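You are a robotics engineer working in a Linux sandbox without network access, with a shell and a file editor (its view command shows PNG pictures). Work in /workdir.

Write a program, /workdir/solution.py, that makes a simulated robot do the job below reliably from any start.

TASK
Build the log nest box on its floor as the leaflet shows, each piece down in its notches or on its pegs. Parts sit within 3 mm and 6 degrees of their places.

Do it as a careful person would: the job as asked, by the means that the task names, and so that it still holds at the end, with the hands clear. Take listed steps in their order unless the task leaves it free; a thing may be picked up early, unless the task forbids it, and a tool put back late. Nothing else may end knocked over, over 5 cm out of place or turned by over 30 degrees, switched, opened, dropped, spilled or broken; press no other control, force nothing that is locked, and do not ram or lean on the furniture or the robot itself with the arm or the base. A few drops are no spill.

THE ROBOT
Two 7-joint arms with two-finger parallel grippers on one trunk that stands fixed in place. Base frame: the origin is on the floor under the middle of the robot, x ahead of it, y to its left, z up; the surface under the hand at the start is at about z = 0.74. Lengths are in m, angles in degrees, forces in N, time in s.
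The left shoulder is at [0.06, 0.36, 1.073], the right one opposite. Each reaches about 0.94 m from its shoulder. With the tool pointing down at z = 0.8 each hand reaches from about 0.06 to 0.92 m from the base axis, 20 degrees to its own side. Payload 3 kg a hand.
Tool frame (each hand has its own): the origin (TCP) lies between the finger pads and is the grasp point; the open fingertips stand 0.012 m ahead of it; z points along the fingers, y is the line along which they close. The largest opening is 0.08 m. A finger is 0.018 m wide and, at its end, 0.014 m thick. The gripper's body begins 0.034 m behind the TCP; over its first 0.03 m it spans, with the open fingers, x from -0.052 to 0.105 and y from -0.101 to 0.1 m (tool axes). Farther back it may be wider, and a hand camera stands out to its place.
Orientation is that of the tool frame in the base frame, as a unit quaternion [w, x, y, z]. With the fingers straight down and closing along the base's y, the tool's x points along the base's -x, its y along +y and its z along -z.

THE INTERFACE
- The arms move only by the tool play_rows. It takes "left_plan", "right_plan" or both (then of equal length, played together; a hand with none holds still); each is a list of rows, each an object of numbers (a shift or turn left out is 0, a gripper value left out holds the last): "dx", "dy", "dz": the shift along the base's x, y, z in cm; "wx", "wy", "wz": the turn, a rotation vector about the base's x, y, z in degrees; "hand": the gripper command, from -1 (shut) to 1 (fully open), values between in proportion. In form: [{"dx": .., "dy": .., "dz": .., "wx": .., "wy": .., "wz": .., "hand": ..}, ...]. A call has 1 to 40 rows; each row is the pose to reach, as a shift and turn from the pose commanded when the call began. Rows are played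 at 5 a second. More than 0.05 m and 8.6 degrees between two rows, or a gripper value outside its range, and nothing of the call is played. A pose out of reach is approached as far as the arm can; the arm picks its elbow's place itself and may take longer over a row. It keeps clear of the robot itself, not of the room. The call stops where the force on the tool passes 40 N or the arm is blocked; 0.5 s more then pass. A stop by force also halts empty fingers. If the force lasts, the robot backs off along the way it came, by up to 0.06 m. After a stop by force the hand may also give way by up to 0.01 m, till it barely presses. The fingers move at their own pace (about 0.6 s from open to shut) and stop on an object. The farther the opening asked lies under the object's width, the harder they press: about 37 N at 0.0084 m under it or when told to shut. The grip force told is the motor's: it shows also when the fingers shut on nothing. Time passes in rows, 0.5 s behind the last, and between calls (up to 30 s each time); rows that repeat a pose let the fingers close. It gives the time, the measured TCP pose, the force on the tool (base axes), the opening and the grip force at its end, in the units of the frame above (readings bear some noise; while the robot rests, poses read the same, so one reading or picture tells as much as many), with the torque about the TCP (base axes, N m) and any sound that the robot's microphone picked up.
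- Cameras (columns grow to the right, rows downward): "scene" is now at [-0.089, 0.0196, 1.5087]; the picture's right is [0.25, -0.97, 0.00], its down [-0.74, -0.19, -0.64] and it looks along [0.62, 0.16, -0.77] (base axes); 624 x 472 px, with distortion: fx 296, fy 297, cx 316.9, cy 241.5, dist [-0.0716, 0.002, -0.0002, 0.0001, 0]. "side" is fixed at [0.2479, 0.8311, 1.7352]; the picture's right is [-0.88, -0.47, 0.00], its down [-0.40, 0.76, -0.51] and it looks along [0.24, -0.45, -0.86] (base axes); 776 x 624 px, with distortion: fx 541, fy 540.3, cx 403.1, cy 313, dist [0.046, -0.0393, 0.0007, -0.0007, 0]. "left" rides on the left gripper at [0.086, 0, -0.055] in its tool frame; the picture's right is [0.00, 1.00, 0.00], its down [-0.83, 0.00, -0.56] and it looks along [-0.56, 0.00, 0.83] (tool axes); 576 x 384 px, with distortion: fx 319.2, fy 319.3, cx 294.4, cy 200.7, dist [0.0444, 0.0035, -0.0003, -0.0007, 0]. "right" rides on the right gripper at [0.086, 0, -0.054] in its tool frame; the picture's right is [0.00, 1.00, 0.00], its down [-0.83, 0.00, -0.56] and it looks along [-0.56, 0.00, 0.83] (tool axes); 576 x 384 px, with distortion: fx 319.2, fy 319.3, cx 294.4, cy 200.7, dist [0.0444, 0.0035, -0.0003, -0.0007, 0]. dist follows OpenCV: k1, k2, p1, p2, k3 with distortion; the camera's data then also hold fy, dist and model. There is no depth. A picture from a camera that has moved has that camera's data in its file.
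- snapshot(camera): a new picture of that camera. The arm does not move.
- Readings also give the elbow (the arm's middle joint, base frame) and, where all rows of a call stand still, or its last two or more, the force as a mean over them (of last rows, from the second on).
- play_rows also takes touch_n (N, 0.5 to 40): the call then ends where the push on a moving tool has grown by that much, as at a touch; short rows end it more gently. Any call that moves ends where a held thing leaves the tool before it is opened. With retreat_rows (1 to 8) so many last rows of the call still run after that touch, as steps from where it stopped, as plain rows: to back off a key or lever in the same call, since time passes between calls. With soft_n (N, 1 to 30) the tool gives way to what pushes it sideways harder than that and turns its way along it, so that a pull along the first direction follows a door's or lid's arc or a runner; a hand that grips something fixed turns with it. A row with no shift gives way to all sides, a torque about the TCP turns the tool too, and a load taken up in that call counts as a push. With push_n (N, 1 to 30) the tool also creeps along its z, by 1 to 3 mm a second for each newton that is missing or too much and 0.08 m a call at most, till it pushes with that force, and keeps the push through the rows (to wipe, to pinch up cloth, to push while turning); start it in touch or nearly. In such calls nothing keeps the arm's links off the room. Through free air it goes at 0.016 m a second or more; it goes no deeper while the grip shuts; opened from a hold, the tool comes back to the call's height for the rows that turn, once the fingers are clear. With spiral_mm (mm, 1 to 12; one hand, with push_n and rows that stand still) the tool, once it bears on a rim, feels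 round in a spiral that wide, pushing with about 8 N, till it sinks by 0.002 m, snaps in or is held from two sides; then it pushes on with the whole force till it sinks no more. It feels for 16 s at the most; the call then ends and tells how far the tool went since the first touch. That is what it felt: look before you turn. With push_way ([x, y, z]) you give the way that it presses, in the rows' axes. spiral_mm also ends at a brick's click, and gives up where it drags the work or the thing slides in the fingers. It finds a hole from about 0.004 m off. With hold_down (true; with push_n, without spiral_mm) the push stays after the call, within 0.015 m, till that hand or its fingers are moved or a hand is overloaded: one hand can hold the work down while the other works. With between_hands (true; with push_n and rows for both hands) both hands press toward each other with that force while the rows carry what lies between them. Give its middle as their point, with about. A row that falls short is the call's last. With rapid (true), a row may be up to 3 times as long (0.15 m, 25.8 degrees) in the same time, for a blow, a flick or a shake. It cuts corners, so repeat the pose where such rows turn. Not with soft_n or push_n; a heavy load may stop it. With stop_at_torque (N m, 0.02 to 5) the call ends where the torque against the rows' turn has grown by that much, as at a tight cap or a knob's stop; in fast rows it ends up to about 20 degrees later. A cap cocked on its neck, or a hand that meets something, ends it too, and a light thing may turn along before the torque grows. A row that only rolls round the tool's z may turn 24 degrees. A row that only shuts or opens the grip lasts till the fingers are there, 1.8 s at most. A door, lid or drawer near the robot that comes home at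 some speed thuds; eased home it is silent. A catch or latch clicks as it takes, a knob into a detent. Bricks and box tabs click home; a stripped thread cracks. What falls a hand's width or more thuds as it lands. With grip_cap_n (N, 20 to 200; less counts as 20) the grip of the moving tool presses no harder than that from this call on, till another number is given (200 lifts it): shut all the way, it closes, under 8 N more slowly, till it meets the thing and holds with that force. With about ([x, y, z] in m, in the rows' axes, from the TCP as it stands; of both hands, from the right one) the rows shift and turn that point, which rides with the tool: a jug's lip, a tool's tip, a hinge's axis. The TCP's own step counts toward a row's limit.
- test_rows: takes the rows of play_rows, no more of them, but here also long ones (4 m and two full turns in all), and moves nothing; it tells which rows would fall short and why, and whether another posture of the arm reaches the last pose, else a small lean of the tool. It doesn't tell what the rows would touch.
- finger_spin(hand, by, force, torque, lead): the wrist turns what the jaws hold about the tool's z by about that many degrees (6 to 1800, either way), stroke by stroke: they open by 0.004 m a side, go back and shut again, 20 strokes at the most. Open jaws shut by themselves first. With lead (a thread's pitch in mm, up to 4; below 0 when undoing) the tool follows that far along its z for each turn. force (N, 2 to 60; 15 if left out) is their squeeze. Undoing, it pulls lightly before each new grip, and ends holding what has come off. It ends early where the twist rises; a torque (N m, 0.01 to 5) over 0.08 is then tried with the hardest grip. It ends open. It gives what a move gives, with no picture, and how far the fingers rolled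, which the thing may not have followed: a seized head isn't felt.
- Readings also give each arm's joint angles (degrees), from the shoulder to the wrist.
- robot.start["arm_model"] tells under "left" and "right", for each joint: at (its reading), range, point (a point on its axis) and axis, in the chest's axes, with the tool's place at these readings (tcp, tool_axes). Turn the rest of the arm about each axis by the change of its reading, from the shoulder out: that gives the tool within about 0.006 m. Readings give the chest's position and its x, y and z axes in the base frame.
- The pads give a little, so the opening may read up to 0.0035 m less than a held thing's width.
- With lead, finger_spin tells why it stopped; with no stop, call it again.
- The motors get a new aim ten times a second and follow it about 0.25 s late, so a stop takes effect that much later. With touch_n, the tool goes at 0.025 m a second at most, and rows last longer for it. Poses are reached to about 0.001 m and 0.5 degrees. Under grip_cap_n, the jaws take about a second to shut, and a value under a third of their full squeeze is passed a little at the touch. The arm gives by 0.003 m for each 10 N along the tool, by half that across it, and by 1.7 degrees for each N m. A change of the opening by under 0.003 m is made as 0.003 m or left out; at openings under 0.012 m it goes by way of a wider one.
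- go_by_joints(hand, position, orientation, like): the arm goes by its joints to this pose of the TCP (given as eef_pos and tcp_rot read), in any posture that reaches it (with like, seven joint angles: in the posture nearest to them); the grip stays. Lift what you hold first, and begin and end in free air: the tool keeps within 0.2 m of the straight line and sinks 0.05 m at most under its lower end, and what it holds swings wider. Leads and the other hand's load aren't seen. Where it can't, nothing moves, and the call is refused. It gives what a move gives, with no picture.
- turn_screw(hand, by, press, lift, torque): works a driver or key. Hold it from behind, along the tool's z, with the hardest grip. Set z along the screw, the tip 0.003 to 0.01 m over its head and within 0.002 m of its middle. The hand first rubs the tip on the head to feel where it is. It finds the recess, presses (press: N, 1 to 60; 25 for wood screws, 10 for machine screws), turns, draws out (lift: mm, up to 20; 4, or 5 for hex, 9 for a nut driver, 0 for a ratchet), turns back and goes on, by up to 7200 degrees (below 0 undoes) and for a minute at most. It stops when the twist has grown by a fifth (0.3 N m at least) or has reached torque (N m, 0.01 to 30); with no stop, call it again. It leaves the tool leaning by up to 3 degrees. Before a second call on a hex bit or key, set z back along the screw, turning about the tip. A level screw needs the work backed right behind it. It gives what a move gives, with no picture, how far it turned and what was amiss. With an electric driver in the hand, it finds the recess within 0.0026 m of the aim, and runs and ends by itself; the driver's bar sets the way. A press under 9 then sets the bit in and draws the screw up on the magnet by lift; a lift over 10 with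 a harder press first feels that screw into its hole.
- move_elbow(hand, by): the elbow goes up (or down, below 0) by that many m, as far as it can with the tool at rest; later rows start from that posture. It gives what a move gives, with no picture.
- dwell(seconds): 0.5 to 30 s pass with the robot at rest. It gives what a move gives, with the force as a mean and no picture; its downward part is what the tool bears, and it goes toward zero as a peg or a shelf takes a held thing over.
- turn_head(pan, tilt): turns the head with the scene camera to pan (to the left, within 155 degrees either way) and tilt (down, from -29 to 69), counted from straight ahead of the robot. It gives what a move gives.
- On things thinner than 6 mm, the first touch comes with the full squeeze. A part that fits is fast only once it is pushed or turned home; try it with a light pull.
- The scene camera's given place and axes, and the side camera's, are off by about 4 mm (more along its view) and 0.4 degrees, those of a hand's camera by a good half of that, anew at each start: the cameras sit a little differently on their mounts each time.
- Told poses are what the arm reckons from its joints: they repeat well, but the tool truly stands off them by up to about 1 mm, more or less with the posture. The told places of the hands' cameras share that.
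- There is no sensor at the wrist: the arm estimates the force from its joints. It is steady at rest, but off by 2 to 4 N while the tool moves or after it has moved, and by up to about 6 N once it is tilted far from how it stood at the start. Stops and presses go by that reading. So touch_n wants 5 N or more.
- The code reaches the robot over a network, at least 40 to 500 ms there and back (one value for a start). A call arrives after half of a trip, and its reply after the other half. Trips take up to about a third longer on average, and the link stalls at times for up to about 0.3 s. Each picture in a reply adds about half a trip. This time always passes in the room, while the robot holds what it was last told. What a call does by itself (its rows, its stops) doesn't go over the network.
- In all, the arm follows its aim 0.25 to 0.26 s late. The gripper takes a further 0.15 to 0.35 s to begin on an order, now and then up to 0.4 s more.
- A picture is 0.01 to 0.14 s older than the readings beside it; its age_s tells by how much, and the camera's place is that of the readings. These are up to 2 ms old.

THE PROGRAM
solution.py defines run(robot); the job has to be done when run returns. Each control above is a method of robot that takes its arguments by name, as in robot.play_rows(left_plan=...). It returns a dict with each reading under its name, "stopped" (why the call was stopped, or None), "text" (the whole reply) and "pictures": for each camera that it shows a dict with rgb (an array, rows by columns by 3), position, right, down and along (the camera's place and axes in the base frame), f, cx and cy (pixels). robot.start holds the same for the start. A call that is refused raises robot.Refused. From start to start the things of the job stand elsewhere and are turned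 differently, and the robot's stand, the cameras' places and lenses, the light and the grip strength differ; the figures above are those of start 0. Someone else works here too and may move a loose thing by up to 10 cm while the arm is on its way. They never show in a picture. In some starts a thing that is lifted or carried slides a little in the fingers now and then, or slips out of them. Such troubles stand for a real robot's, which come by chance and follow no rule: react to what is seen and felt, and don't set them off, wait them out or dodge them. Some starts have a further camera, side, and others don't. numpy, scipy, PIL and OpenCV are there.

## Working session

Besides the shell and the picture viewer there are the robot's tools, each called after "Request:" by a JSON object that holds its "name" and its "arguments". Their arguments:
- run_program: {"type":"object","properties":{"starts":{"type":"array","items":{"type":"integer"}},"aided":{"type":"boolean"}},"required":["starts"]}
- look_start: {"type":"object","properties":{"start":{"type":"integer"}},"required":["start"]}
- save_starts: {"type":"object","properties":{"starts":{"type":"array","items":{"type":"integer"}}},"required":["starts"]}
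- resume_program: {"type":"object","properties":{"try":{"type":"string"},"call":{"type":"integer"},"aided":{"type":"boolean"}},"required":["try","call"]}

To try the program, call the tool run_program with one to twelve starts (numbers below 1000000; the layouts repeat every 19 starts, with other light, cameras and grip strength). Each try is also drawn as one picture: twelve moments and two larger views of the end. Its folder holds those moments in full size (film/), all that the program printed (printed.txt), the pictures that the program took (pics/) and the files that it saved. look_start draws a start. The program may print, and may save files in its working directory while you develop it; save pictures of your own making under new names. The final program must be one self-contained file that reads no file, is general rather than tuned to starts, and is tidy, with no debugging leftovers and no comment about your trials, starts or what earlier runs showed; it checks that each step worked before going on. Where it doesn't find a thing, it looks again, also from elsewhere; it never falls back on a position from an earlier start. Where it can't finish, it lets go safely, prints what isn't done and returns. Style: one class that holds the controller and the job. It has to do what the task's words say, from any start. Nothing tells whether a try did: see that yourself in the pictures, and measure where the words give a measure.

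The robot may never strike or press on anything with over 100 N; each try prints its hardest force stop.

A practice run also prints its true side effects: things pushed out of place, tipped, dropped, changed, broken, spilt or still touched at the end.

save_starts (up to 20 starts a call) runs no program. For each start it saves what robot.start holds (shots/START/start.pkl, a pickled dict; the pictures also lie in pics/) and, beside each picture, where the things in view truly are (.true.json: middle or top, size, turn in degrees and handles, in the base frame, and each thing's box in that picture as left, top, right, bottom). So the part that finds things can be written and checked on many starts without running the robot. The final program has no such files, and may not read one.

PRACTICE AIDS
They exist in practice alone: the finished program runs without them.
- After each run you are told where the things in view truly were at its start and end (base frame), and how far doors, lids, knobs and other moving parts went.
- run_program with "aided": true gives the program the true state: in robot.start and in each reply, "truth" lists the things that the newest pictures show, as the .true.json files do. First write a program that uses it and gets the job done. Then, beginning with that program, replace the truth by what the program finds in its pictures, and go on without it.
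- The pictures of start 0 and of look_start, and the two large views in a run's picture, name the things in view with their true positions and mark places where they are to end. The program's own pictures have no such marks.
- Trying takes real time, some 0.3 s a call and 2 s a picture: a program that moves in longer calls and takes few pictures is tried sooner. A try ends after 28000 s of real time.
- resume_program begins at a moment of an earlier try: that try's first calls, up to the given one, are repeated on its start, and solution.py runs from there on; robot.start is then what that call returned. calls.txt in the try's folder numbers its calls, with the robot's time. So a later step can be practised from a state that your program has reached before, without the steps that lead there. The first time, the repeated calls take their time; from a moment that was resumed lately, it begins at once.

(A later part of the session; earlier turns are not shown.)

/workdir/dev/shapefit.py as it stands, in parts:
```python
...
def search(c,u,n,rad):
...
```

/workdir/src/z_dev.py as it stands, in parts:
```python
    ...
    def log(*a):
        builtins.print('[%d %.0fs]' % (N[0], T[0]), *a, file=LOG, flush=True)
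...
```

```bash
cd /workdir; sed -n 151,546p src/e_job.py
```

```text
                    break
                best = min(best, (strain + 6 / (gap + 0.5) + 4 / play, width + 2 * play))
        return best

    def holds(self, part, obstacles, ways):
        """How those of the grips that can do so hold the part where it is."""
        cloud = cloud_of([other for other in without(obstacles, part) if distance(other, part) < 0.45])
        for grip, turn in product(ways, turns(part.kind)):
            cost, opening = self.berth(grip.hand, part.pose @ turn @ grip.pose, grip.width, cloud)
            if opening:
                yield make_hold(grip, part.pose @ turn, opening, cost)

    def effort(self, part, obstacles):
        """The cost of the best way to take a part up; HOPELESS at most."""
        holds = islice(self.holds(part, obstacles, grips(part.kind, True)), 12)
        return min([HOPELESS, *(hold.cost for hold in holds)])

    def make_plan(self, act, part, take, goal, cost=0.0, **more):
        """A plan to take a part by that hold and bring it to the goal; up is the way in which it comes off there."""
        plan = Record(act=act, part=part, start=take.pose, goal=goal, up=UP, cost=take.cost + cost,
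                      hand=take.grip.hand, grip=take.grip.pose, seat=take.grip.pose,
                      width=take.grip.width, opening=take.opening, release=take.opening)
        return changed(plan, **more)

    def carries(self, act, part, takes, goal, **more):
        """The plans that bring a part from one of these holds to the goal."""
        puts = self.holds(make_part(part.kind, goal), without(self.scene(), part), grips_of(takes))
        return [self.make_plan(act, part, take, put.pose, put.berth, release=put.opening, **more)
                for put in puts for take in takes if take.grip is put.grip]

    def first_workable(self, plans):
        """The cheapest of the plans whose whole way is clear and within the arm's reach."""
        for plan in cheapest(plans, 25):
            self.park(other_than(plan.hand))
            if self.wound_up(plan.hand) and not self.held:
                self.park(plan.hand)
            take, put = plan.start @ plan.grip, plan.goal @ plan.grip
            lifted = self.tool(plan.hand) if self.held else backed(take, 90)
            there = self.route(plan.hand, self.tool(plan.hand), lifted)
            across = self.route(plan.hand, lifted, raised(put, 70, plan.up), plan)
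            if there and across:
                poses = there[::-5][::-1] + [take] + across[::5] + across[-1:] + [put]
                if not any("fall short" in key for key in self.robot.test_rows(**self.rows(plan.hand, poses))):
                    return plan
        return None

    def room(self, obstacles, rim=30):
        """A map of how far each cell is from the obstacles and from a strip (mm) along the table's rim."""
        free = cv2.erode(self.ground, np.ones((rim + 1, rim + 1))) * (height_map(obstacles) < 2 * MM)
        return cv2.distanceTransform(free.astype(np.uint8), cv2.DIST_L2, 5) * CELL

    def free_spots(self, part, lie, obstacles):
        """Places and headings on the open table for a part, roomy and near ones first."""
        room, wanted = self.room(obstacles), 0.12 if part.kind == "gable" else 0.06
        places, spots = GRID[::12, ::12].reshape(-1, 2), []
        way = norm(places - part.pose[:2, 3], axis=1) + norm(places - self.house[0].pose[:2, 3], axis=1)
        for yaw in range(0, 180 if lie is UPRIGHT else 360, 30):
            footprint = apply(frame(yaw=yaw) @ lie, part.shape.cloud[::7])[:, :2]
            gap = room[cells(places[:, None] + footprint)].min(1)
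            spots += [(way[i] - 15 * min(gap[i], wanted), *places[i], yaw) for i in np.flatnonzero(gap > 0.022)]
        return [spot[1:] for spot in sorted(spots)]

    def plans_aside(self, part, takes, act):
        """Plans that bring a part from these holds to where it can be taken at ease, even once the house has grown."""
        kind, to_come = part.kind, self.pieces_to_come()
        obstacles = without(self.scene(), part) + to_come
        puts = cheapest(put for piece in [piece for piece in to_come if piece.kind == kind][:1]
                        for put in self.holds(piece, self.house, grips(kind)))
        usable = grips_of(put for put in puts if put.cost < puts[0].cost + 8) or grips(kind)
        lie = min(lies(kind), key=lambda lie: (lie @ takes[0].grip.pose)[2, 2])
        plans = []
        for spot in self.free_spots(part, lie, obstacles)[:1500]:
            later = make_part(kind, resting(kind, *spot, lie if kind == "chimney" else UPRIGHT))
            if options := self.carries(act, part, takes, resting(kind, *spot, lie)):
                if any(hold.berth < 2.5 for hold in self.holds(later, obstacles, usable[:20])):
                    plans.append(options)
            if len(plans) == 6:
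                break
        return sum(plans, [])

    def plan_aside(self, part, rough=False):
        takes = cheapest(islice(self.holds(part, self.scene(), grips(part.kind, rough)), 30), 6)
        return takes and self.first_workable(self.plans_aside(part, takes, self.fetch))

    def plan_shove(self, part):
        """A plan to slide a part with the shut fingertips to where it is easier to take, or has more room."""
        others = without(self.scene(), part)
        room, taken, cloud, plans = self.room(others), self.room(others, 0) < 3 * MM, cloud_of(others), []

        def merit(shift):
            there = changed(part, pose=frame(*shift) @ part.pose)
            farness = min(norm((there.pose[:3, 3] - shoulder)[:2]) for shoulder in self.shoulders.values())
            roominess = np.minimum(room[cells(cloud_of([there]))], 0.1).mean()
            return 200 * roominess - 600 * max(farness, 0.78) - self.effort(there, others)

        for path in (path @ level(part)[:3, :3].T for path in slides(part)):
            overlaps = taken[cells(cloud_of([part]) + path[:, None])].mean(1)
            if max(overlaps) > overlaps[0] + 0.01 or (gain := merit(path[-1]) - merit(path[0])) <= 0:
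                continue
            for (tips, lean), hand in product(fingertips(part), HANDS):
                tool = level(part) @ tips
                cost = max(self.berth(hand, frame(*shift) @ tool, 0, cloud)[0] for shift in path[[0, 2, 6, -1]])
                if cost < np.inf:
                    grip = Record(hand=hand, pose=inv(part.pose) @ tool, width=0, cost=lean / 8 - gain)
                    take = make_hold(grip, part.pose, 0, cost)
                    plans.append(self.make_plan(self.shove, part, take, frame(*path[-1]) @ part.pose, path=path))
        return self.first_workable(plans)

    def plan_righting(self, part):
        """A plan that takes a fallen part a step towards standing upright on the table."""
        if askew(part):
            return self.plan_aside(part) or self.plan_aside(part, True)
        plans = []
        ways = [grip for grip in grips(part.kind, True) if grip.pose[0, 2] > -0.01 and grip.pose[0, 3] < 6 * MM]
        for take in self.holds(part, self.scene(), ways):
            goal, hand = meeting(part, take.grip), take.grip.hand
            cost = self.strain(hand, goal @ take.grip.pose) + self.strain(other_than(hand), goal @ second_grip(part))
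            plans.append(self.make_plan(self.hand_over, part, take, goal, cost, release=take.grip.width + 20))
        return self.first_workable(plans)

    def plan_access(self, parts):
        """A plan that moves one of the parts, or what hems it in, to a better place."""
        efforts = [self.effort(part, self.scene()) for part in parts]
        blockers = [other for part, effort in zip(parts, efforts) for other in without(self.loose, *parts)
                    if distance(part, other) < 0.2 and effort > self.effort(part, without(self.scene(), other)) + 4]
        plans = chain((self.plan_aside(part) for part in blockers + parts),
                      (self.plan_aside(part, True) for part in parts + blockers),
                      (self.plan_shove(part) for part in parts if part.kind != "chimney" and not askew(part)))
        return next(filter(None, plans), None)

    def plan_building(self, parts, piece):
        """A plan that builds one of the parts in as that piece; those near the house go first."""
        plans = []
        for part in parts:
            takes = list(self.holds(part, self.scene(), grips(part.kind)))
            farness = 15 * min(distance(part, self.house[0]), 0.28)
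            plans += [changed(plan, cost=plan.cost + farness) for plan in
                      self.carries(self.build_in, part, takes, piece.pose, up=piece.pose[:3, 2]) if plan.cost < 18]
        return self.first_workable(plans)

    def plan_next(self):
        """The next thing to do: right what has fallen, clear away what the house would hem in, or build."""
        fallen = [part for part in self.loose
                  if askew(part) or (lie_of(part) is not UPRIGHT and part.kind != "chimney")]
        for part in sorted(fallen, key=lambda part: -cloud_of([part])[:, 2].mean()):
            if plan := self.plan_righting(part) or self.plan_access([part]):
                return plan

        piece = self.pieces_to_come()[0]
        standing, grown = without(self.loose, *fallen), self.house + [piece] + self.fixtures
        hemmed = [part for part in standing if distance(part, self.house[0]) < 0.3
                  and self.effort(part, grown) > min(self.effort(part, self.fixtures) + 3, HOPELESS / 2)]
        urgent = [part for part in hemmed if part.kind == piece.kind][:1]
        for part in without(hemmed, *urgent):
            if plan := self.plan_aside(part) or self.plan_access([part]):
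                return plan
        for parts in (urgent, [part for part in standing if part.kind == piece.kind]):
            if plan := self.plan_building(parts, piece) or self.plan_access(parts):
                return plan
        raise RuntimeError(f"found no {piece.kind} that a hand can get at")

    # ------------------------------------------------------------ handling

    def lenience(self):
        """By how much the checks by eye ease after setbacks, since poor light may be to blame."""
        return 0.04 * min(self.setbacks, 4)

    def confirm(self, hand, part):
        """Looks whether a loose part and its neighbours lie as they should, and corrects the part's pose."""
        views, others = [self.look(hand)], without(self.scene(), part)
        fit(views, [([part], leeway(part))], self.scene(), (12, 8, 5, 3, 2, 2))
        rolled = likeness(views, changed(part, pose=part.pose @ frame(roll=90)), others) if part.kind in LOGS else 0
        if likeness(views, part, others) < max(0.6 - self.lenience(), rolled - 0.04):
            raise RuntimeError(f"the {part.kind} does not lie as expected")
        if part.kind == "long log" and peg_likeness(views, part.pose, others) > 0.32 + self.lenience() / 2:
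            raise RuntimeError("the long log shows the ridge's peg")
        for other in without(self.loose, part):
            share, amount = agreement([shrunk(views[0])], other, self.scene())
            if amount > 30 and share < 0.35:
                raise RuntimeError(f"a {other.kind} is no longer where it was")

    def reach(self, hand, tool, opening):
        """Goes along the fingers to the pose, ready to stop at a touch."""
        self.reaching = Record(hand=hand, opening=opening)
        self.play(hand, [backed(tool, way) for way in range(85, -1, -5)], touch_n=8)
        if apart(self.tool(hand), tool)[0] > 3.5 * MM:
            raise RuntimeError(f"the {hand} hand met something")

    def approach(self, plan):
        """Brings the fingers to the plan's part, after a close look at it."""
        plan.part.pose = plan.start
        self.travel(plan.hand, backed(plan.start @ plan.grip, 90), plan.opening)
        self.confirm(plan.hand, plan.part)
        self.reach(plan.hand, plan.part.pose @ plan.grip, plan.opening)

    def squeeze(self, hand, width):
        shut = self.set_fingers(hand, 0) or self.set_fingers(hand, 0)
        if not shut or abs(self.width(hand) - width) > 1 + width / 10:
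            raise RuntimeError(f"the {hand} fingers did not close on their part")

    def pick(self, plan):
        """Takes the plan's part up. One that lies askew may be wedged, so it is drawn straight up."""
        self.approach(plan)
        self.squeeze(plan.hand, plan.width)
        self.loose, self.held = without(self.loose, plan.part), plan
        self.withdraw(plan.hand, UP if askew(plan.part) else None)

    def sight(self):
        """Measures how the held part sits in the fingers, and gives the picture."""
        plan = self.held
        view, tool = self.look(plan.hand), self.tool(plan.hand)
        plan.part.pose = tool @ inv(plan.grip)
        fit_held(shrunk(view), plan.part, tool)
        plan.seat = inv(plan.part.pose) @ tool
        return view

    def sight_house(self):
        """Measures, in one picture, both the held part and where the house stands."""
        views = [self.sight()]
        if agreement([shrunk(views[0])], self.held.part, [])[0] < 0.32 - self.lenience():
            raise RuntimeError(f"the {self.held.part.kind} does not sit in the fingers as it should")
        self.house = self.house_at(self.house[0].pose, len(self.house) - 1)
        scene = self.scene() + [self.held.part]
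        fit(views, [(self.house, HOUSE)], scene, (8, 5, 3, 2, 2))
        if joint_agreement(views, self.house, scene) < 0.35:
            raise RuntimeError("the house is no longer as it was")

    def lower(self, goal, start):
        """Brings the held part down onto the goal by touch, from that height, and tells how many mm it stays short."""
        plan = self.held
        heights = [*range(start, 20, -5), 20, 19, 17, *range(15, 0, -2), -0.3]
        self.reaching = Record(hand=plan.hand, opening=plan.release)
        self.play(plan.hand, [raised(goal, height, plan.up) @ plan.seat for height in heights], touch_n=8)
        return (self.tool(plan.hand) - goal @ plan.seat)[:3, 3] @ plan.up / MM

    def release(self):
        """Lets go and draws the hand back."""
        plan, self.held = self.held, None
        self.set_fingers(plan.hand, plan.release)
        self.withdraw(plan.hand)

    def set_down(self, plan):
        self.travel(plan.hand, raised(plan.goal, 70) @ plan.seat)
        self.sight()
        self.move(plan.hand, raised(plan.goal, 45) @ plan.seat)
        self.lower(plan.goal, 40)
        self.release()
        plan.part.pose = plan.goal
        self.loose.append(plan.part)
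        self.confirm(plan.hand, plan.part)

    def fetch(self, plan):
        self.pick(plan)
        self.set_down(plan)

    def put_away(self):
        """Sets the held part down on the open table."""
        held = self.held
        held.part.pose = self.tool(held.hand) @ inv(held.grip)
        grip = Record(hand=held.hand, pose=held.grip, width=held.width, cost=0)
        plan = self.first_workable(self.plans_aside(held.part, [make_hold(grip, held.part.pose, 0, 0)], self.set_down))
        if not plan:
            raise RuntimeError(f"there is no place to put the {held.part.kind}")
        self.held = plan
        self.set_down(plan)

    def shove(self, plan):
        """Presses lightly on the part's top and drags it."""
        self.approach(plan)
        tool = raised(plan.part.pose @ plan.grip, -2)
        self.play(plan.hand, [tool, tool] + [frame(*shift) @ tool for shift in plan.path])
        self.withdraw(plan.hand)
        plan.part.pose = plan.goal
        self.confirm(plan.hand, plan.part)

    def hand_over(self, plan):
        """One hand lifts a part that lies on its side; the other takes it over by its flanks and stands it up."""
        other, grip = other_than(plan.hand), second_grip(plan.part)
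        self.pick(plan)
        self.travel(plan.hand, plan.goal @ plan.grip)
        self.sight()
        self.travel(other, backed(plan.part.pose @ grip, 90), 46)
        self.reach(other, plan.part.pose @ grip, 46)
        self.squeeze(other, 22)
        self.release()
        self.held = changed(plan, hand=other, grip=grip, seat=grip, width=22, release=38)
        self.put_away()

    def build_in(self, plan):
        hand, part = plan.hand, plan.part
        place = inv(self.house[0].pose) @ plan.goal
        # a roof goes onto its pegs a little uphill from where it comes to rest
        target = self.aim @ raised(place, 2.1 * place[2, 1], place[:3, 1])
        self.pick(plan)
        self.travel(hand, raised(self.house[0].pose @ target, 70, plan.up) @ plan.seat)
        self.sight_house()
        for height, shift in ATTEMPTS:
            self.move(hand, raised(self.house[0].pose @ target, height, plan.up) @ plan.seat)
            self.sight_house()
            short = self.lower(self.house[0].pose @ target @ frame(shift * MM), height - 2)
            if short < (7 if part.kind == "chimney" else 3):
                break
        else:
            raise RuntimeError(f"the {part.kind} does not go down")
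        self.release()
        views = [self.look(hand)]
        part.pose = self.house[0].pose @ place
        fit(views, [(self.house, HOUSE), ([part], IN_PLACE)], self.scene() + [part], (10, 7, 5, 3, 2, 2))
        off, angle = apart(part.pose, self.house[0].pose @ place)
        if off > 6 * MM or angle > 6 or likeness(views, part, self.scene()) < 0.5:
            raise RuntimeError(f"the {part.kind} does not sit in its place")
        self.house = self.house_at(self.house[0].pose, len(self.house))
        if len(self.house[1:]) in range(6, 17, 2):
            self.plumb()

    def plumb(self):
        """The notches' play adds up: measures how far the top has strayed, and aims the next pieces against it."""
        floor, count, strays = self.house[0].pose, len(self.house[1:]), []
        for view in self.close_views(self.nearer_hand(floor[:3, 3]), floor[:3, 3], back=0.08):
            house = self.house_at(floor, count)
            scene = house + self.loose + self.fixtures
            fit([view], [(house, HOUSE)], scene, (8, 5, 3, 2))
            fit([view], [(house[:3], PLAY), (house[-4:], PLAY)], scene, (3, 2, 2))
            strays.append(untwist(inv(house[0].pose) @ house[-1].pose @ inv(STEPS[count - 1][1])))
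        if strays:
            self.strays.append(np.mean(strays, axis=0))
            self.aim = twist(np.clip(-0.7 * self.strays[-1] - 0.45 * sum(self.strays), -1.2 * PLAY, 1.2 * PLAY))

    def clear_hands(self):
        """Draws back a hand that is down among the parts, and puts what is still held on the table."""
        if self.reaching and self.held and self.held.hand == self.reaching.hand:
            self.withdraw(self.held.hand, self.held.up)
        elif self.reaching:
            self.set_fingers(self.reaching.hand, self.reaching.opening)
            self.withdraw(self.reaching.hand)
        if self.held:
            self.put_away()

    def let_go(self):
        """As a last resort, lowers what is still held straight down till it touches, and leaves it there."""
        if held := self.held:
            held.up, held.part.pose = UP, self.tool(held.hand) @ inv(held.seat)
            height = int((cloud_of([held.part])[:, 2].min() - TABLE) / MM)
            self.lower(raised(held.part.pose, -height), height)
            self.release()

    # ------------------------------------------------------------ the job

    def carry_out(self, plan):
        """Where a plan fails, its places are noted, so that the next one goes another way."""
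        try:
            plan.act(plan)
        except self.troubles:
            self.mishaps += [(plan.start @ plan.grip)[:3, 3], self.tool(plan.hand)[:3, 3]]
            raise

    def build_next(self):
        """Gets one more piece to sit, and tells whether that succeeded. After a setback it takes stock anew."""
        count, sure = len(self.house), bool(self.house)
        self.mishaps, self.setbacks = [], 0
        for _ in range(MOST_MOVES):
            try:
                if sure:
                    self.carry_out(self.plan_next())
                else:
                    self.clear_hands()
                    self.survey()
                if len(self.house) > count:
                    return True
                sure = True
            except self.troubles as trouble:
                print(f"Piece {max(count, 1)}: {trouble}.")
                self.setbacks, sure = self.setbacks + 1, False
                if self.setbacks > MOST_SETBACKS:
                    break
        return False

    def build(self):
        while len(self.house) <= len(STEPS) and self.build_next():
            pass

    def finish(self):
        """Frees and parks both hands, and tells what is not done."""
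        for act in (self.clear_hands, self.let_go, *(partial(self.park, hand) for hand in HANDS)):
            try:
                act()
            except self.troubles as trouble:
                print(f"While clearing the hands: {trouble}.")
        left = [kind for kind, _ in STEPS[len(self.house[1:]):]]
        print(f"Not built in: {', '.join(left)}." if left else "The nest box is built.")


def run(robot):
    builder = NestBoxBuilder(robot)
    builder.build()
    builder.finish()
```

```bash
cd /workdir; cat src/z_dev.py; cat dev/ev.sh dev/ov.py; ls runs/034_start64; head -60 runs/034_start64/log.txt | cut -c1-260
```

```text
# ======== development hook (not part of the final program)
def run(robot):
    import pickle, time, traceback, os, builtins
    LOG = open('log.txt', 'w'); FITS = []; N = [0]; T = [0.0]; STATES = []; TRUTH = {}; TOOLS = {}
    def log(*a):
        builtins.print('[%d %.0fs]' % (N[0], T[0]), *a, file=LOG, flush=True)
    class Proxy:
        start = robot.start if 'arm_model' in robot.start else {**pickle.load(open('/workdir/shots/0/start.pkl', 'rb')), **robot.start}
        Refused = robot.Refused
        def __getattr__(s, name):
            def call(**k):
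                N[0] += 1
                o = getattr(robot, name)(**k)
                T[0] = o.get('time', T[0])
                if name == 'test_rows':
                    if any('fall short' in q for q in o): log('TEST', o['text'][:300])
                elif name != 'snapshot':
                    h = 'left' if 'left_plan' in k or k.get('hand') == 'left' else 'right'
                    TOOLS[N[0]] = (h, o[h + '_eef_pos'], o[h + '_tcp_rot'], o[h + '_width'], o[h + '_force'], o[h + '_joint angles'])
                    if name == 'go_by_joints': log('UNWIND', h, o[h + '_joint angles'])
                    if o['stopped'] or 'sound' in o['text'].lower() or 'heard' in o['text'].lower(): log('STOP', h, o['stopped'], o[h + '_eef_pos'], o[h + '_force'], o[h + '_width'], {q: v for q, v in o.items() if 'sound' in q or 'hear' in q})
                    if o[h + '_elbow'][2] < 1.05: log('low elbow', h, o[h + '_elbow'], o[h + '_joint angles'])
                elif 'truth' in o: TRUTH[N[0]] = o['truth']
                return o
            return call
    g = globals()
    def tw(T): return np.array2string(untwist(T) * [1e3, 1e3, 1e3, 57.3, 57.3, 57.3], precision=1, suppress_small=True, max_line_width=200)
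    def state(s): return {k: ([(p.kind, p.pose.copy()) for p in v] if k in ('house', 'loose', 'fixtures') else np.packbits(v > 0) if k == 'ground' else dict(v)) for k, v in vars(s).items() if k in ('house', 'loose', 'fixtures', 'ground', 'mounts') and v is not None}
    def dump(): pickle.dump((FITS, STATES, TRUTH, TOOLS), open('fits.pkl', 'wb'))
    real_fit = fit; QUIET = [0]
    def my_fit(views, bodies, scene, radii, mounts=None):
        before = [b[0][0].pose.copy() for b in bodies]
        real_fit(views, bodies, scene, radii, mounts)
        if mounts: log('mounts', *(tw(m) for m in mounts.values()))
        if len(views) == 1 and views[0].light.shape[0] > 300 and not QUIET[0]:
            FITS.append((views[0].n, views[0].hand, views[0].pose, views[0].width, [(p.kind, p.pose.copy()) for p in (scene + [q for b in bodies for q in b[0] if all(q is not r for r in scene)])], before))
            for (parts, sp), b in zip(bodies, before):
                sa = np.array([agreement(views, p, scene) for p in parts]); p = parts[0]
                log('   fit', p.kind, tw(inv(b) @ p.pose), 'like %.2f' % likeness(views, p, scene), 'agr %.2f amt %d' % (sa[:, 0] @ sa[:, 1] / (sa[:, 1].sum() + 1e-6), sa[:, 1].sum()),
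                    'rolled %.2f' % likeness(views, changed(p, pose=p.pose @ frame(roll=90)), without(scene, p)) if p.kind in LOGS else '')
    g['fit'] = my_fit
    real_search = fit_held
    def my_search(view, part, *a):
        views = [view]; b = part.pose.copy(); real_search(view, part, *a); log('   search', part.kind, tw(inv(b) @ part.pose), 'agr %.2f' % agreement(views, part, [])[0])
        FITS.append((views[0].n, views[0].hand, views[0].pose, views[0].width, [(part.kind, part.pose.copy())], [b]))
    g['fit_held'] = my_search
    rng = np.random.default_rng(int(abs(robot.start['left_eef_pos'][0]) * 1e4) + DEV_SEED)
    DEV_TOPPLE = list(TOPPLE)
    DROPS = {int(rng.choice(steps)): rng.uniform(*share) for steps, share in DEV_DROPS}
    class Dev(NestBoxBuilder):
        drop = None
        def look(s, hand):
            v = super().look(hand); v.n = N[0]; v.width = s.width(hand); return v
        def survey(s):
            n = N[0]; t = time.process_time()
            try: super().survey()
            finally:
                log('survey from', n, 'house', len(s.house) - 1, dict(Counter(p.kind for p in s.loose)), np.sort([getattr(p, 'likeness', 1) for p in s.loose])[:4].round(2), '%.0fs' % (time.process_time() - t))
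                for p in s.loose:
                    if askew(p) or lie_of(p) is not UPRIGHT: log('   fallen', p.kind, tw(p.pose), 'askew' if askew(p) else 'lying', '%.2f' % p.likeness)
        def plan_next(s):
            STATES.append((N[0], state(s))); dump()
            if len(s.house) > DEV_STOP: raise KeyError('stop')
            if DEV_SHOVE:
                kind, lean = DEV_SHOVE.pop(0); real, tips = slides, fingertips
                g['slides'] = lambda p: real(p)[-6:]; g['fingertips'] = lambda p: (t for t in tips(p) if t[1] == lean)
                try: plan = next(filter(None, (s.plan_shove(p) for p in sorted(s.loose, key=lambda p: -distance(p, s.house[0])) if p.kind == kind)))
                finally: g['slides'], g['fingertips'] = real, tips
                log('== test shove', plan.hand, kind, plan.start[:2, 3].round(3), '->', plan.goal[:2, 3].round(3), tw(plan.grip @ DOWN)); return plan
            if DEV_TOPPLE:
                while DEV_TOPPLE:
                    kind = DEV_TOPPLE.pop()
                    plan = next(filter(None, (s.plan_aside(p) for p in s.loose if p.kind == kind and lie_of(p) is UPRIGHT)))
                    s.pick(plan); h = plan.hand; s.travel(h, raised(plan.goal, 90) @ plan.grip); a = rng.choice([-1, 1])
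                    s.play(h, [raised(plan.goal, 90 - 3 * k) @ frame(roll=a * 7 * k) @ plan.grip for k in range(9)])
                    s.held = None; s.set_fingers(h, 50); s.play(h, [raised(plan.goal, 66 + 8 * k) @ frame(roll=a * 7 * (8 - k)) @ plan.grip for k in range(9)])
                    plan.part.pose = plan.goal @ frame(roll=90); s.loose.append(plan.part); log('DROP', kind, plan.goal[:2, 3].round(3))
                DEV_TOPPLE.clear(); raise RuntimeError('toppled')
            t = time.process_time(); plan = super().plan_next()
            log('== step', len(s.house), plan.act.__name__, plan.hand, plan.part.kind, plan.part.pose[:2, 3].round(3), '->', plan.goal[:2, 3].round(3), 'cost %.1f open %d' % (plan.cost, plan.opening), 'grip', tw(plan.grip @ DOWN), '%.0fs' % (time.process_time() - t))
            s.drop = DROPS.pop(len(s.house), None) if plan.act.__name__ == 'build_in' else None
            return plan
        def travel(s, hand, goal, *a, **k):
            if s.drop is not None and s.held:
                poses = s.route(hand, s.tool(hand), goal, s.held); share, s.drop = s.drop, None
                s.play(hand, [s.tool(hand)] + poses[:int(len(poses) * share)]); log('DROP', s.held.part.kind, s.tool(hand)[:3, 3].round(3))
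                a = rng.uniform(3, 7) * rng.choice([-1, 1]); s.play(hand, [s.tool(hand) @ frame(roll=k * a) for k in (1, 2, 3, 4)])
                s.set_fingers(hand, s.held.width + 10)
                s.set_fingers(hand, 0)
            super().travel(hand, goal, *a, **k)
        def around(s):
            f = s.house[0].pose; h = s.nearer_hand(f[:3, 3]); b = s.polar(h, f)[0]; cloud = cloud_of(s.scene())
            poses = [frame(*f[:2, 3], cloud_of(s.house)[:, 2].max() + 0.2, b + yaw) @ frame(-0.08, pitch=8) @ DOWN for yaw in (125, 40, 0, -40, -125)]
            return s.look_from(h, [p for p in poses if s.berth(h, p, 80, cloud)[0] < 3])
        def look_from(s, hand, poses):
            V = super().look_from(hand, poses)
            for v in V: FITS.append((v.n, v.hand, v.pose, v.width, [(p.kind, p.pose.copy()) for p in s.scene()], 'view')) if QUIET[0] else 0
            return V
        def plumb(s):
            QUIET[0] = 1
            try:
                super().plumb(); R = s.house[0].pose[:2, :2]
                log('PLUMB', len(s.house) - 1, 'aim base', (R @ s.aim[:2, 3] * 1e3).round(2), 'yaw %.2f' % heading(s.aim), 'stray', (R @ s.strays[-1][:2] * 1e3).round(2) if s.strays else None)
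                if len(s.house) - 1 in DEV_AROUND: s.around()
            finally: QUIET[0] = 0
        def finish(s):
            QUIET[0] = 1
            if len(s.house) > 20 and DEV_AROUND: s.around()
            super().finish()
        def lower(s, goal, *a):
            h = s.held.hand; f0 = np.array(s.readings[h + '_force']); r = super().lower(goal, *a)
            log('   lower short %.2f' % r, 'dF', (s.readings[h + '_force'] - f0).round(1), 'w', s.readings[h + '_width'], 'err', tw(inv(goal) @ s.tool(h) @ inv(s.held.seat))); return r
    job = Dev(Proxy()); t0 = time.time()
    g['print'] = lambda *a: (log('PRINT', *a), builtins.print('[%d]' % N[0], *a))
    if DEV_RESUME:
        st = [q for k, q in pickle.load(open('/workdir/runs/%s/fits.pkl' % DEV_RESUME[0], 'rb'))[1] if k <= DEV_RESUME[1]][-1]
        job.calibrated = True; job.mounts = st['mounts']; job.house, job.loose, job.fixtures = ([make_part(*p) for p in st[k]] for k in ('house', 'loose', 'fixtures'))
        job.ground = np.unpackbits(st['ground'])[:GRID[..., 0].size].reshape(GRID.shape[:2]).astype(np.float32)
    try:
        if DEV_RESUME: job.survey()
        job.build(); job.finish()
    except Exception: log(traceback.format_exc()); builtins.print(traceback.format_exc()[-300:])
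    STATES.append((N[0], state(job))); dump()
    builtins.print('built', len(job.house) - 1, 'real %.0f' % (time.time() - t0))


DEV_SEED = 0
DEV_AROUND = (99,)
DEV_RESUME = None
DEV_STOP = 99
TOPPLE = []
DEV_SHOVE = []
DEV_DROPS = []
for d in "$@"; do echo "#### $d"; grep -E "PRINT|survey|fallen|STOP|TEST|DROP|low elbow|fetch|shove|hand_over|Traceback|Error" $d/log.txt | grep -v "changed by as much" | sed 's/the commanded pose is now the measured one//; s/(the readings are from after the stop)//; s/  */ /g; s/survey from [0-9]* \(house [0-9]*\) {[^}]*}/survey \1/' | cut -c1-200; done
# overlays of logged fits: ov.py rundir n n n ...
from kit import *
d=sys.argv[1]; F,S,*_=pickle.load(open(d+"/fits.pkl","rb")); ims=[]; PM=picmap(d); ns=[int(a) for a in sys.argv[2:]]
for n in ns:
    f=[f for f in F if f[0]==n]
    if not f: ims.append(cv2.resize(load(PM[n])['rgb'],(1152,768))); continue
    n,h,pose,w,scene,before=f[-1]; v=loadview(PM[n],w*1e-3); v.pose=pose
    im=overlay(v,[make_part(*p) for p in scene],2); cv2.putText(im,str(n),(10,30),0,1,(255,255,255),2); ims.append(im)
tile(ims,min(len(ns),2 if len(ns)<5 else 3),'v/a.png',0.75 if len(ns)<5 else .55)
calls.txt
film
film.png
fits.pkl
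log.txt
pics
printed.txt
solution.py
[30 49s] mounts [ 0.4  1.4  1.9 -0.1  0.1 -0. ] [ 1.  -1.3 -3.8  0.  -0.   0.3]
[39 96s] mounts [-0.1  1.2  1.6 -0.1  0.2 -0.1] [ 0.1 -1.2 -3.9  0.   0.   0.3]
[39 96s] survey from 0 house 0 {'gable': 2, 'roof': 2, 'long log': 8, 'short log': 6, 'chimney': 1, 'ridge': 1} [0.85 0.85 0.85 0.86] 22s
[40 96s] == step 1 build_in left long log [0.532 0.423] -> [0.453 0.239] cost 7.6 open 38 grip [-30.    0.    4.5   0.    0.    0. ] 4s
[42 105s]    fit long log [-0.4  1.1  0.2 -0.   0.   0.1] like 0.89 agr 0.91 amt 280 rolled 0.69
[43 110s] STOP left stopped in row 17 (left hand): the force on the tool changed by as much as was asked; the commanded pose now lies on the row's line, as far along as the tool got [0.5314, 0.3926, 0.7738] [1.4, 0.9, 1.9] 0.0378 {}
[43 110s] PRINT Piece 1: the left hand met something.
[74 157s] survey from 45 house 0 {'gable': 2, 'short log': 6, 'long log': 8, 'chimney': 1, 'roof': 2, 'ridge': 1} [0.83 0.85 0.85 0.85] 19s
[76 182s] == step 1 build_in left long log [0.547 0.377] -> [0.453 0.239] cost 6.9 open 38 grip [-18.    0.    4.5   0.    0.    0. ] 3s
[78 186s]    fit long log [-0.1  1.4  0.1  0.   0.  -0. ] like 0.91 agr 0.92 amt 287 rolled 0.68
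[83 201s]    search long log [ 0.3  0.5  0.5 -0.   0.1 -0.3] agr 0.73
[83 201s]    fit floor [-0.8  0.  -0.9 -0.  -0.  -0. ] like 0.71 agr 0.70 amt 363 
[85 204s]    search long log [ 0.6  0.9  0.2 -0.1  0.2 -0.3] agr 0.80
[85 204s]    fit floor [ 0.   0.3  0.2 -0.  -0.  -0. ] like 0.75 agr 0.76 amt 174 
[86 208s]    lower short 0.03 dF [-0.4  0.9  0.8] w 0.0215 err [-0.2  0.3  0.   0.2  0.   0. ]
[89 212s]    fit floor [ 0.3 -0.2 -0.5  0.  -0.   0. ] like 0.75 agr 0.75 amt 530 
[89 212s]    fit long log [-2.1  0.4  2.7  0.2  1.1  0.2] like 0.79 agr 0.82 amt 260 rolled 0.62
[91 222s] UNWIND left [-20.4, -20.9, -19.8, 135.6, -5.8, 80.3, 5.7]
[92 222s] == step 2 build_in left long log [0.592 0.465] -> [0.356 0.236] cost 9.4 open 38 grip [-17.7   0.    6.1   0.   12.    0. ] 2s
[94 227s]    fit long log [ 0.5 -0.2  0.3  0.  -0.  -0.2] like 0.78 agr 0.82 amt 279 rolled 0.56
[99 240s]    search long log [-0.7  1.1  0.7  0.5  0.4 -0.5] agr 0.74
[99 240s]    fit floor [-0.1 -0.7 -0.5  0.  -0.   0. ] like 0.79 agr 0.82 amt 552 
[101 242s]    search long log [ 0.6  0.5 -0.3 -0.1  0.4 -0.5] agr 0.77
[101 242s]    fit floor [ 0.   0.5 -0.3  0.   0.   0. ] like 0.79 agr 0.82 amt 179 
[102 246s] STOP left stopped in row 13 (left hand): the force on the tool changed by as much as was asked; the commanded pose now lies on the row's line, as far along as the tool got [0.3553, 0.254, 0.7779] [-0.8, -0.4, 3.8] 0.0215 {}
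[102 246s]    lower short 0.84 dF [-0.9 -2.   3.3] w 0.0215 err [ 0.2 -0.4  0.7  0.2  0.3 -0.1]
[105 251s]    fit floor [ 0.2 -0.3  0.2 -0.   0.  -0.1] like 0.77 agr 0.79 amt 717 
[105 251s]    fit long log [-0.5  0.3  2.5  0.9  1.  -0.1] like 0.82 agr 0.87 amt 279 rolled 0.61
[106 251s] == step 3 build_in left short log [0.411 0.023] -> [0.407 0.171] cost 6.0 open 38 grip [-3.   0.   4.5  0.   0.   0. ] 5s
[108 259s]    fit short log [ 0.1 -0.2  0.1 -0.  -0.  -0.1] like 0.90 agr 0.91 amt 275 rolled 0.65
[113 271s]    search short log [-0.2 -0.   0.1 -0.   0.5 -0. ] agr 0.75
[113 271s]    fit floor [ 1.1  0.8  0.1 -0.   0.  -0.1] like 0.83 agr 0.86 amt 461 
[115 274s]    search short log [-0.1 -0.1  0.1 -0.   0.5 -0.2] agr 0.85
[115 274s]    fit floor [ 0.2 -0.1  0.3  0.   0.   0. ] like 0.86 agr 0.78 amt 248 
[116 278s]    lower short 0.47 dF [ 0.7 -0.2  3.9] w 0.0215 err [ 0.1 -0.4  0.5  0.1  0.1 -0.3]
[119 282s]    fit floor [-0.4  0.2 -0.  -0.   0.   0.2] like 0.83 agr 0.86 amt 620 
[119 282s]    fit short log [-1.3 -0.6  2.1 -0.2  0.8 -0.2] like 0.78 agr 0.79 amt 277 rolled 0.62
[120 282s] == step 4 build_in left short log [0.486 0.034] -> [0.403 0.304] cost 7.1 open 32 grip [-3.   0.   4.5  0.   0.   0. ] 3s
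[122 290s]    fit short log [ 0.1 -0.6  0.1  0.   0.   0. ] like 0.89 agr 0.89 amt 275 rolled 0.63
[127 303s]    search short log [-0.1  0.4  0.4 -0.1 -0.3 -0.2] agr 0.72
[127 303s]    fit floor [-0.5 -0.5  0.2 -0.1  0.1 -0.1] like 0.72 agr 0.81 amt 474 
[129 305s]    search short log [-0.1  0.2  0.5 -0.1 -0.3 -0.1] agr 0.77
[129 305s]    fit floor [-0.5  0.3  0.7  0.  -0.   0. ] like 0.75 agr 0.71 amt 263 
[130 310s]    lower short 0.03 dF [0.1 1.7 2. ] w 0.0215 err [ 0.8  0.4  0.   0.2 -0.  -0. ]
[133 314s]    fit floor [ 0.4 -0.4 -0.2 -0.   0.  -0.1] like 0.52 agr 0.82 amt 690 
[133 314s]    fit short log [-0.3  0.2  1.8  0.2  0.9 -0. ] like 0.81 agr 0.82 amt 276 rolled 0.63
[134 314s] == step 5 build_in left long log [0.437 0.498] -> [0.453 0.239] cost 8.6 open 32 grip [-18.    0.    4.5   0.    0.    0. ] 2s
[136 321s]    fit long log [-0.4  1.2 -0.   0.   0.  -0.1] like 0.87 agr 0.88 amt 276 rolled 0.67
[141 336s]    search long log [ 1.6  0.9  0.  -0.2  0.4 -0.5] agr 0.74
[141 336s]    fit floor [-0.5 -0.8  0.   0.   0.  -0. ] like 0.47 agr 0.64 amt 625 
[143 339s]    search long log [ 1.9  0.6  0.3 -0.   0.5 -0.3] agr 0.70
[143 339s]    fit floor [-0.3  0.4  0.7 -0.  -0.   0.1] like 0.32 agr 0.64 amt 391 
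[144 343s]    lower short 0.69 dF [-0.1  0.2  1.7] w 0.0211 err [ 0.3 -0.4  0.7  0.2  0.  -0. ]
[147 347s]    fit floor [ 0.1 -0.2 -0.2 -0.  -0.   0.1] like 0.70 agr 0.79 amt 735 
[147 347s]    fit long log [-1.4  0.2  2.8 -0.1  1.1  0.3] like 0.78 agr 0.82 amt 275 rolled 0.60
[148 347s] == step 6 build_in left long log [0.484 0.507] -> [0.357 0.236] cost 9.1 open 38 grip [-17.7   0.    6.1   0.   12.    0. ] 2s
[150 356s]    fit long log [-0.4  0.9  0.2  0.   0.   0. ] like 0.91 agr 0.93 amt 289 rolled 0.69
[155 372s]    search long log [ 1.4  0.5 -2.9  0.4  3.8 -0.4] agr 0.76
[155 372s]    fit floor [ 0.2  0.   0.5 -0.  -0.  -0. ] like 0.91 agr 0.75 amt 630 
[157 375s]    search long log [ 1.5  0.8 -0.1  0.5  1.8  0.1] agr 0.79
```

```bash
cd /workdir; head -12 runs/034_start68/log.txt | cut -c1-260; echo; grep -n "chimney" runs/034_start65/log.txt | cut -c1-220 | head -5; awk '/step 20/{p=1} p' runs/034_start65/log.txt | cut -c1-200 | grep -v STOP
```

```text
[30 51s] mounts [-1.4  0.4 -0.5 -0.   0.   0.2] [ 2.4  0.2  0.3 -0.1  0.2 -0.1]
[39 96s] mounts [-1.4  0.5 -0.8 -0.1  0.1  0.2] [ 2.   0.8  0.  -0.1  0.2 -0.1]
[39 96s] survey from 0 house 0 {'roof': 2, 'gable': 2, 'ridge': 1, 'long log': 8, 'short log': 6, 'chimney': 1} [0.85 0.85 0.85 0.85] 19s
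[40 96s] == step 1 build_in left long log [0.437 0.423] -> [0.472 0.148] cost 8.1 open 38 grip [-18.    0.    4.5   0.    0.    0. ] 4s
[42 109s]    fit long log [0.6 0.4 0.3 0.  0.  0. ] like 0.72 agr 0.74 amt 286 rolled 0.56
[43 114s] STOP left stopped in row 17 (left hand): the force on the tool changed by as much as was asked; the commanded pose now lies on the row's line, as far along as the tool got [0.4367, 0.4398, 0.774] [-0.1, 0.7, 1.8] 0.0377 {}
[43 114s] PRINT Piece 1: the left hand met something.
[74 166s] survey from 45 house 0 {'roof': 2, 'gable': 2, 'short log': 6, 'long log': 8, 'chimney': 1, 'ridge': 1} [0.82 0.85 0.85 0.85] 17s
[76 189s] == step 1 build_in left long log [0.542 0.401] -> [0.472 0.148] cost 8.4 open 32 grip [-18.    0.    4.5   0.    0.    0. ] 3s
[78 193s]    fit long log [-0.8  0.8  0.5 -0.  -0.  -0.2] like 0.86 agr 0.87 amt 285 rolled 0.65
[83 208s]    search long log [ 0.6  1.   1.3  0.2 -0.1 -0.3] agr 0.69
[83 208s]    fit floor [-0.6  0.3 -0.1 -0.  -0.  -0.2] like 0.75 agr 0.77 amt 357 

3:[39 82s] survey from 0 house 0 {'chimney': 1, 'gable': 2, 'long log': 8, 'short log': 6, 'roof': 2, 'ridge': 1} [0.8  0.84 0.85 0.86] 20s
196:[365 724s] == step 20 build_in left chimney [ 0.579 -0.19 ] -> [0.599 0.281] cost 7.1 open 36 grip [ 0.  0. 19.  0.  0.  0.] 1s
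197:[367 731s]    fit chimney [0.7 0.5 0.1 0.  0.  0.1] like 0.77 agr 0.77 amt 75 
198:[372 744s]    search chimney [ 0.   1.3  0.2  0.5 -0.9 -0.3] agr 0.56
200:[374 746s]    search chimney [-0.   1.5  0.6  0.3 -1.1 -0.3] agr 0.65
[365 724s] == step 20 build_in left chimney [ 0.579 -0.19 ] -> [0.599 0.281] cost 7.1 open 36 grip [ 0.  0. 19.  0.  0.  0.] 1s
[367 731s]    fit chimney [0.7 0.5 0.1 0.  0.  0.1] like 0.77 agr 0.77 amt 75 
[372 744s]    search chimney [ 0.   1.3  0.2  0.5 -0.9 -0.3] agr 0.56
[372 744s]    fit floor [ 0.4  0.8  1.8 -0.  -0.   0.3] like 0.00 agr 0.74 amt 1073 
[374 746s]    search chimney [-0.   1.5  0.6  0.3 -1.1 -0.3] agr 0.65
[374 746s]    fit floor [ 0.2  0.   1.9 -0.  -0.  -0.1] like 0.21 agr 0.66 amt 1005 
[375 749s]    lower short 12.32 dF [-0.4  0.   1.5] w 0.0198 err [ 0.2 -0.7 12.3 -0.5  0.3  0.1]
[377 750s]    search chimney [ 0.1  1.3  0.5  0.4 -0.9 -0.3] agr 0.57
[377 750s]    fit floor [ 0.1  0.1  1.9  0.   0.  -0. ] like 0.36 agr 0.65 amt 1020 
[378 754s]    lower short 11.81 dF [-0.4 -0.7  1.8] w 0.0198 err [ 0.6  0.4 11.8  0.2  0.   0.1]
[380 755s]    search chimney [-0.   1.3  0.6  0.5 -0.9 -0.3] agr 0.65
[380 755s]    fit floor [ 0.3 -0.2  1.9 -0.  -0.  -0. ] like 0.17 agr 0.65 amt 1016 
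[381 758s]    lower short 14.18 dF [-0.1  0.   1.1] w 0.0198 err [ 0.1 -0.3 14.2  0.2  0.1 -0.1]
[383 759s]    search chimney [ 1.   0.5 -0.6 -0.  -0.3  0.7] agr 0.50
[383 759s]    fit floor [ 0.3 -0.1  1.9  0.   0.  -0. ] like 0.21 agr 0.66 amt 1025 
[384 762s]    lower short 10.07 dF [ 1.1  1.4 -0.4] w 0.0198 err [ 1.1 -0.2 10.1 -0.3 -0.3  0.1]
[386 764s]    search chimney [ 0.2  1.3  0.4  0.5 -0.7 -0.3] agr 0.53
[386 764s]    fit floor [-0.7 -0.   1.9 -0.1 -0.  -0. ] like 0.45 agr 0.63 amt 1016 
[387 767s]    lower short 13.78 dF [ 1.4 -0.4  1.8] w 0.0198 err [ 0.   0.6 13.8 -0.2  0.1 -0.1]
[389 768s]    search chimney [-0.1  0.1 -0.2 -0.1 -0.2 -0. ] agr 0.41
[389 768s]    fit floor [ 0.2  0.2  1.7 -0.  -0.  -0. ] like 0.00 agr 0.65 amt 1039 
[390 771s]    lower short 13.49 dF [1.8 0.9 2.2] w 0.0198 err [ 0.5 -0.5 13.5  0.2  0.4 -0.3]
[390 771s] PRINT Piece 20: the chimney does not go down.
[394 779s]    search chimney [-0.8  1.  -0.2  0.7 -0.3 -0.3] agr 0.77
[396 784s]    lower short 0.66 dF [-1.3  0.7  1.3] w 0.0198 err [0.1 0.6 0.7 0.  0.2 0.5]
[399 788s]    fit chimney [ 0.3  0.6  0.1  0.   0.  -0.2] like 0.84 agr 0.84 amt 74 
[428 826s] survey from 399 house 19 {'chimney': 1} [0.94] 9s
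[430 839s] == step 20 build_in left chimney [0.6   0.476] -> [0.599 0.282] cost 10.4 open 36 grip [ 0.  0. 19.  0.  0.  0.] 1s
[432 844s]    fit chimney [-0.4  0.4  0.1  0.   0.  -0.2] like 0.83 agr 0.83 amt 74 
[437 856s]    search chimney [ 0.7  1.4  0.4  0.3 -1.  -0.3] agr 0.62
[437 856s]    fit floor [ 0.3 -0.1  1.7 -0.   0.  -0.1] like 0.00 agr 0.72 amt 1079 
[439 858s]    search chimney [ 0.8  1.3  0.8  0.4 -0.5 -0.3] agr 0.64
[439 858s]    fit floor [ 0.1  0.3  1.9 -0.  -0.   0. ] like 0.02 agr 0.64 amt 1000 
[440 862s]    lower short 0.59 dF [0.2 1.  2. ] w 0.0198 err [-0.1 -0.8  0.6 -0.1  0.1  0.1]
[443 866s]    fit floor [ 0.1 -0.4  0.2 -0.   0.  -0. ] like 0.00 agr 0.75 amt 1052 
[443 866s]    fit chimney [ 0.  -0.8  0.4 -0.2  0.  -0.1] like 0.79 agr 0.79 amt 70 
[452 882s] PRINT The nest box is built.
```

```bash
cd /workdir; grep -n -B6 -A14 "\[352 " runs/034_start67/log.txt | cut -c1-260; sed -n 348,356p runs/034_start67/calls.txt | cut -c1-400
```

```text
162-[343 818s]    fit floor [-0.6  0.   1.   0.1  0.   0.1] like 0.56 agr 0.60 amt 901 
163-[344 822s]    lower short -0.25 dF [-0.4  0.2 -0.7] w 0.0221 err [-0.2 -0.3 -0.3 -0.1  0.1  0.4]
164-[347 827s]    fit floor [ 0.2 -0.3 -0.4  0.1 -0.   0. ] like 0.61 agr 0.78 amt 1014 
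165-[347 827s]    fit gable [ 1.7  0.2 -1.5  0.1 -0.3 -0. ] like 0.90 agr 0.84 amt 224 
166-[348 827s] == step 16 build_in right gable [ 0.789 -0.366] -> [0.515 0.121] cost 6.7 open 38 grip [ 0.  0. 51.  0.  0.  0.] 0s
167-[350 833s]    fit gable [-0.3 -0.2 -0.1 -0.  -0.  -0.1] like 0.93 agr 0.87 amt 224 
168:[352 840s] STOP right stopped in row 2 (right hand): the force on the tool passed its limit at 40 N (the readings are from after the stop); the commanded pose is now the measured one [0.79, -0.3653, 0.7916] [0.4, 1.1, 0.1] 0.0216 {}
169-[356 850s]    search gable [ 2.6 -0.7 -1.2 -0.1  0.3  0.5] agr 0.88
170-[356 850s]    fit floor [ 0.2 -0.3  0.9  0.1  0.   0.1] like 0.70 agr 0.73 amt 911 
171-[358 852s]    search gable [ 2.9 -0.7 -1.   0.   0.2  0.4] agr 0.88
172-[358 852s]    fit floor [ 0.1  0.4  0.6  0.1  0.  -0.2] like 0.81 agr 0.66 amt 911 
173-[359 857s]    lower short 0.21 dF [ 1.4  1.  -0.4] w 0.0216 err [-0.1  0.2  0.2  0.1  0.   0. ]
174-[362 861s]    fit floor [ 0.  -0.2  0.1  0.1  0.1  0.1] like 0.73 agr 0.71 amt 1130 
175-[362 861s]    fit gable [ 0.6 -0.3 -1.  -0.1 -0.3 -0.5] like 0.90 agr 0.82 amt 224 
176-[367 879s] PLUMB 16 aim base [-0.96 -0.53] yaw -0.00 stray [0.36 0.37]
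177-[369 886s] == step 17 build_in right ridge [ 0.794 -0.162] -> [0.581 0.117] cost 8.6 open 38 grip [-30.    0.    4.5   0.    0.    0. ] 0s
178-[371 892s]    fit ridge [ 0.4 -0.1  0.4 -0.  -0.  -0.1] like 0.89 agr 0.90 amt 309 rolled 0.64
179-[376 906s]    search ridge [-0.6  1.   0.3 -0.2  0.5 -0.7] agr 0.68
180-[376 906s]    fit floor [-0.2  0.3 -0.  -0.  -0.1 -0.4] like 0.64 agr 0.69 amt 1102 
181-[378 908s]    search ridge [-0.2  1.3  0.6  0.   0.  -0.1] agr 0.61
182-[378 908s]    fit floor [ 0.2 -0.1  0.1 -0.  -0.1  0.1] like 0.68 agr 0.68 amt 1149 
348 827.8 s test_rows
349 833.4 s play_rows
350 833.7 s snapshot
351 838.5 s play_rows
352 839.9 s play_rows
353 841.2 s play_rows
354 843.6 s play_rows
355 850.3 s play_rows
356 850.5 s snapshot
```

```bash
cd /workdir; ls runs | cut -c1-3 | uniq -c | tail -18; grep -l "passed its limit" runs/0[23]*/log.txt; grep -h "passed its limit" runs/0[23]*/log.txt | sed 's/(the readings.*one//' | cut -c1-200
cat > dev/t39.py <<'E'
import sys,re,glob,collections
A=collections.defaultdict(list)
for d in sys.argv[1:]:
    cur=None
    try: L=open(d+'/log.txt').read().splitlines()
    except: continue
    for l in L:
        m=re.search(r'== step (\d+) (\w+) (\w+) ([a-z ]+) \[',l)
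        if m: cur=[] if m[2]=='build_in' else None; (cur is not None) and A[m[4]].append((d[5:],int(m[1]),cur))
        if 'PRINT' in l: cur=None
        m=re.search(r'lower short (-?[\d.]+)',l)
        if m and cur is not None: cur.append(float(m[1]))
for k,v in A.items():
    print(k,len(v),sorted(collections.Counter(len(c) for _,_,c in v).items()))
    for d,s,c in v:
        if len(c)>1: print('    ',d,s,c)
E
python dev/t39.py runs/02[5-9]* runs/03*
```

```text
      2 017
      1 018
      1 019
      8 020
      4 021
      1 022
      1 023
      1 024
      1 025
      1 026
      9 027
      1 028
      1 029
      8 030
      1 031
      1 032
      1 033
     10 034
runs/021_start37/log.txt
runs/021_start44/log.txt
runs/027_start53/log.txt
runs/034_start67/log.txt
[354 776s] STOP right stopped in row 1 (right hand): the force on the tool passed its limit at 40 N  [0.6965, -0.2909, 0.7915] [0.9, -1.7, 4.5] 0.0217 {}
[395 814s] STOP left stopped in row 1 (left hand): the force on the tool passed its limit at 40 N  [0.5973, -0.1697, 0.7914] [0.6, -0.1, -0.6] 0.0219 {}
[371 855s] STOP left stopped in row 1 (left hand): the force on the tool passed its limit at 40 N  [0.4993, 0.6231, 0.76] [0.4, 1.1, 2.5] 0.0136 {}
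[352 840s] STOP right stopped in row 2 (right hand): the force on the tool passed its limit at 40 N  [0.79, -0.3653, 0.7916] [0.4, 1.1, 0.1] 0.0216 {}
long log 233 [(0, 20), (1, 211), (2, 2)]
     027_start52 6 [7.2, 1.51]
     030_start49 13 [7.57, 1.44]
short log 169 [(0, 10), (1, 155), (2, 4)]
     027_start50 3 [3.03, 2.96]
     030_start61 11 [6.95, 2.13]
     034_start66 11 [5.52, -0.17]
     034_start66 12 [6.38, 1.33]
gable 53 [(0, 2), (1, 49), (3, 2)]
     027_start70 16 [10.0, 14.5, 17.25]
     034_start67 15 [3.69, 3.72, -0.25]
ridge 25 [(1, 25)]
roof 51 [(0, 2), (1, 47), (2, 2)]
     030_start60 18 [13.14, 0.86]
     034_start75 18 [13.77, 2.26]
chimney 32 [(0, 1), (1, 20), (2, 3), (3, 6), (4, 1), (6, 1)]
     027_start48 20 [12.39, 10.49, 10.26]
     027_start48 20 [16.2, 15.48, 15.85]
     027_start48 20 [10.72, 14.72, 10.77]
     027_start48 20 [14.95, 12.1, 13.06]
     027_start48 20 [14.64, 14.67, 14.54]
     027_start48 20 [13.99, 13.16, 0.15]
     030_start49 20 [13.52, 10.61, 10.1, 0.56]
     030_start60 20 [11.29, -0.16]
     034_start65 20 [12.32, 11.81, 14.18, 10.07, 13.78, 13.49]
     034_start66 20 [12.85, 0.78]
     034_start69 20 [12.09, 0.3]
```

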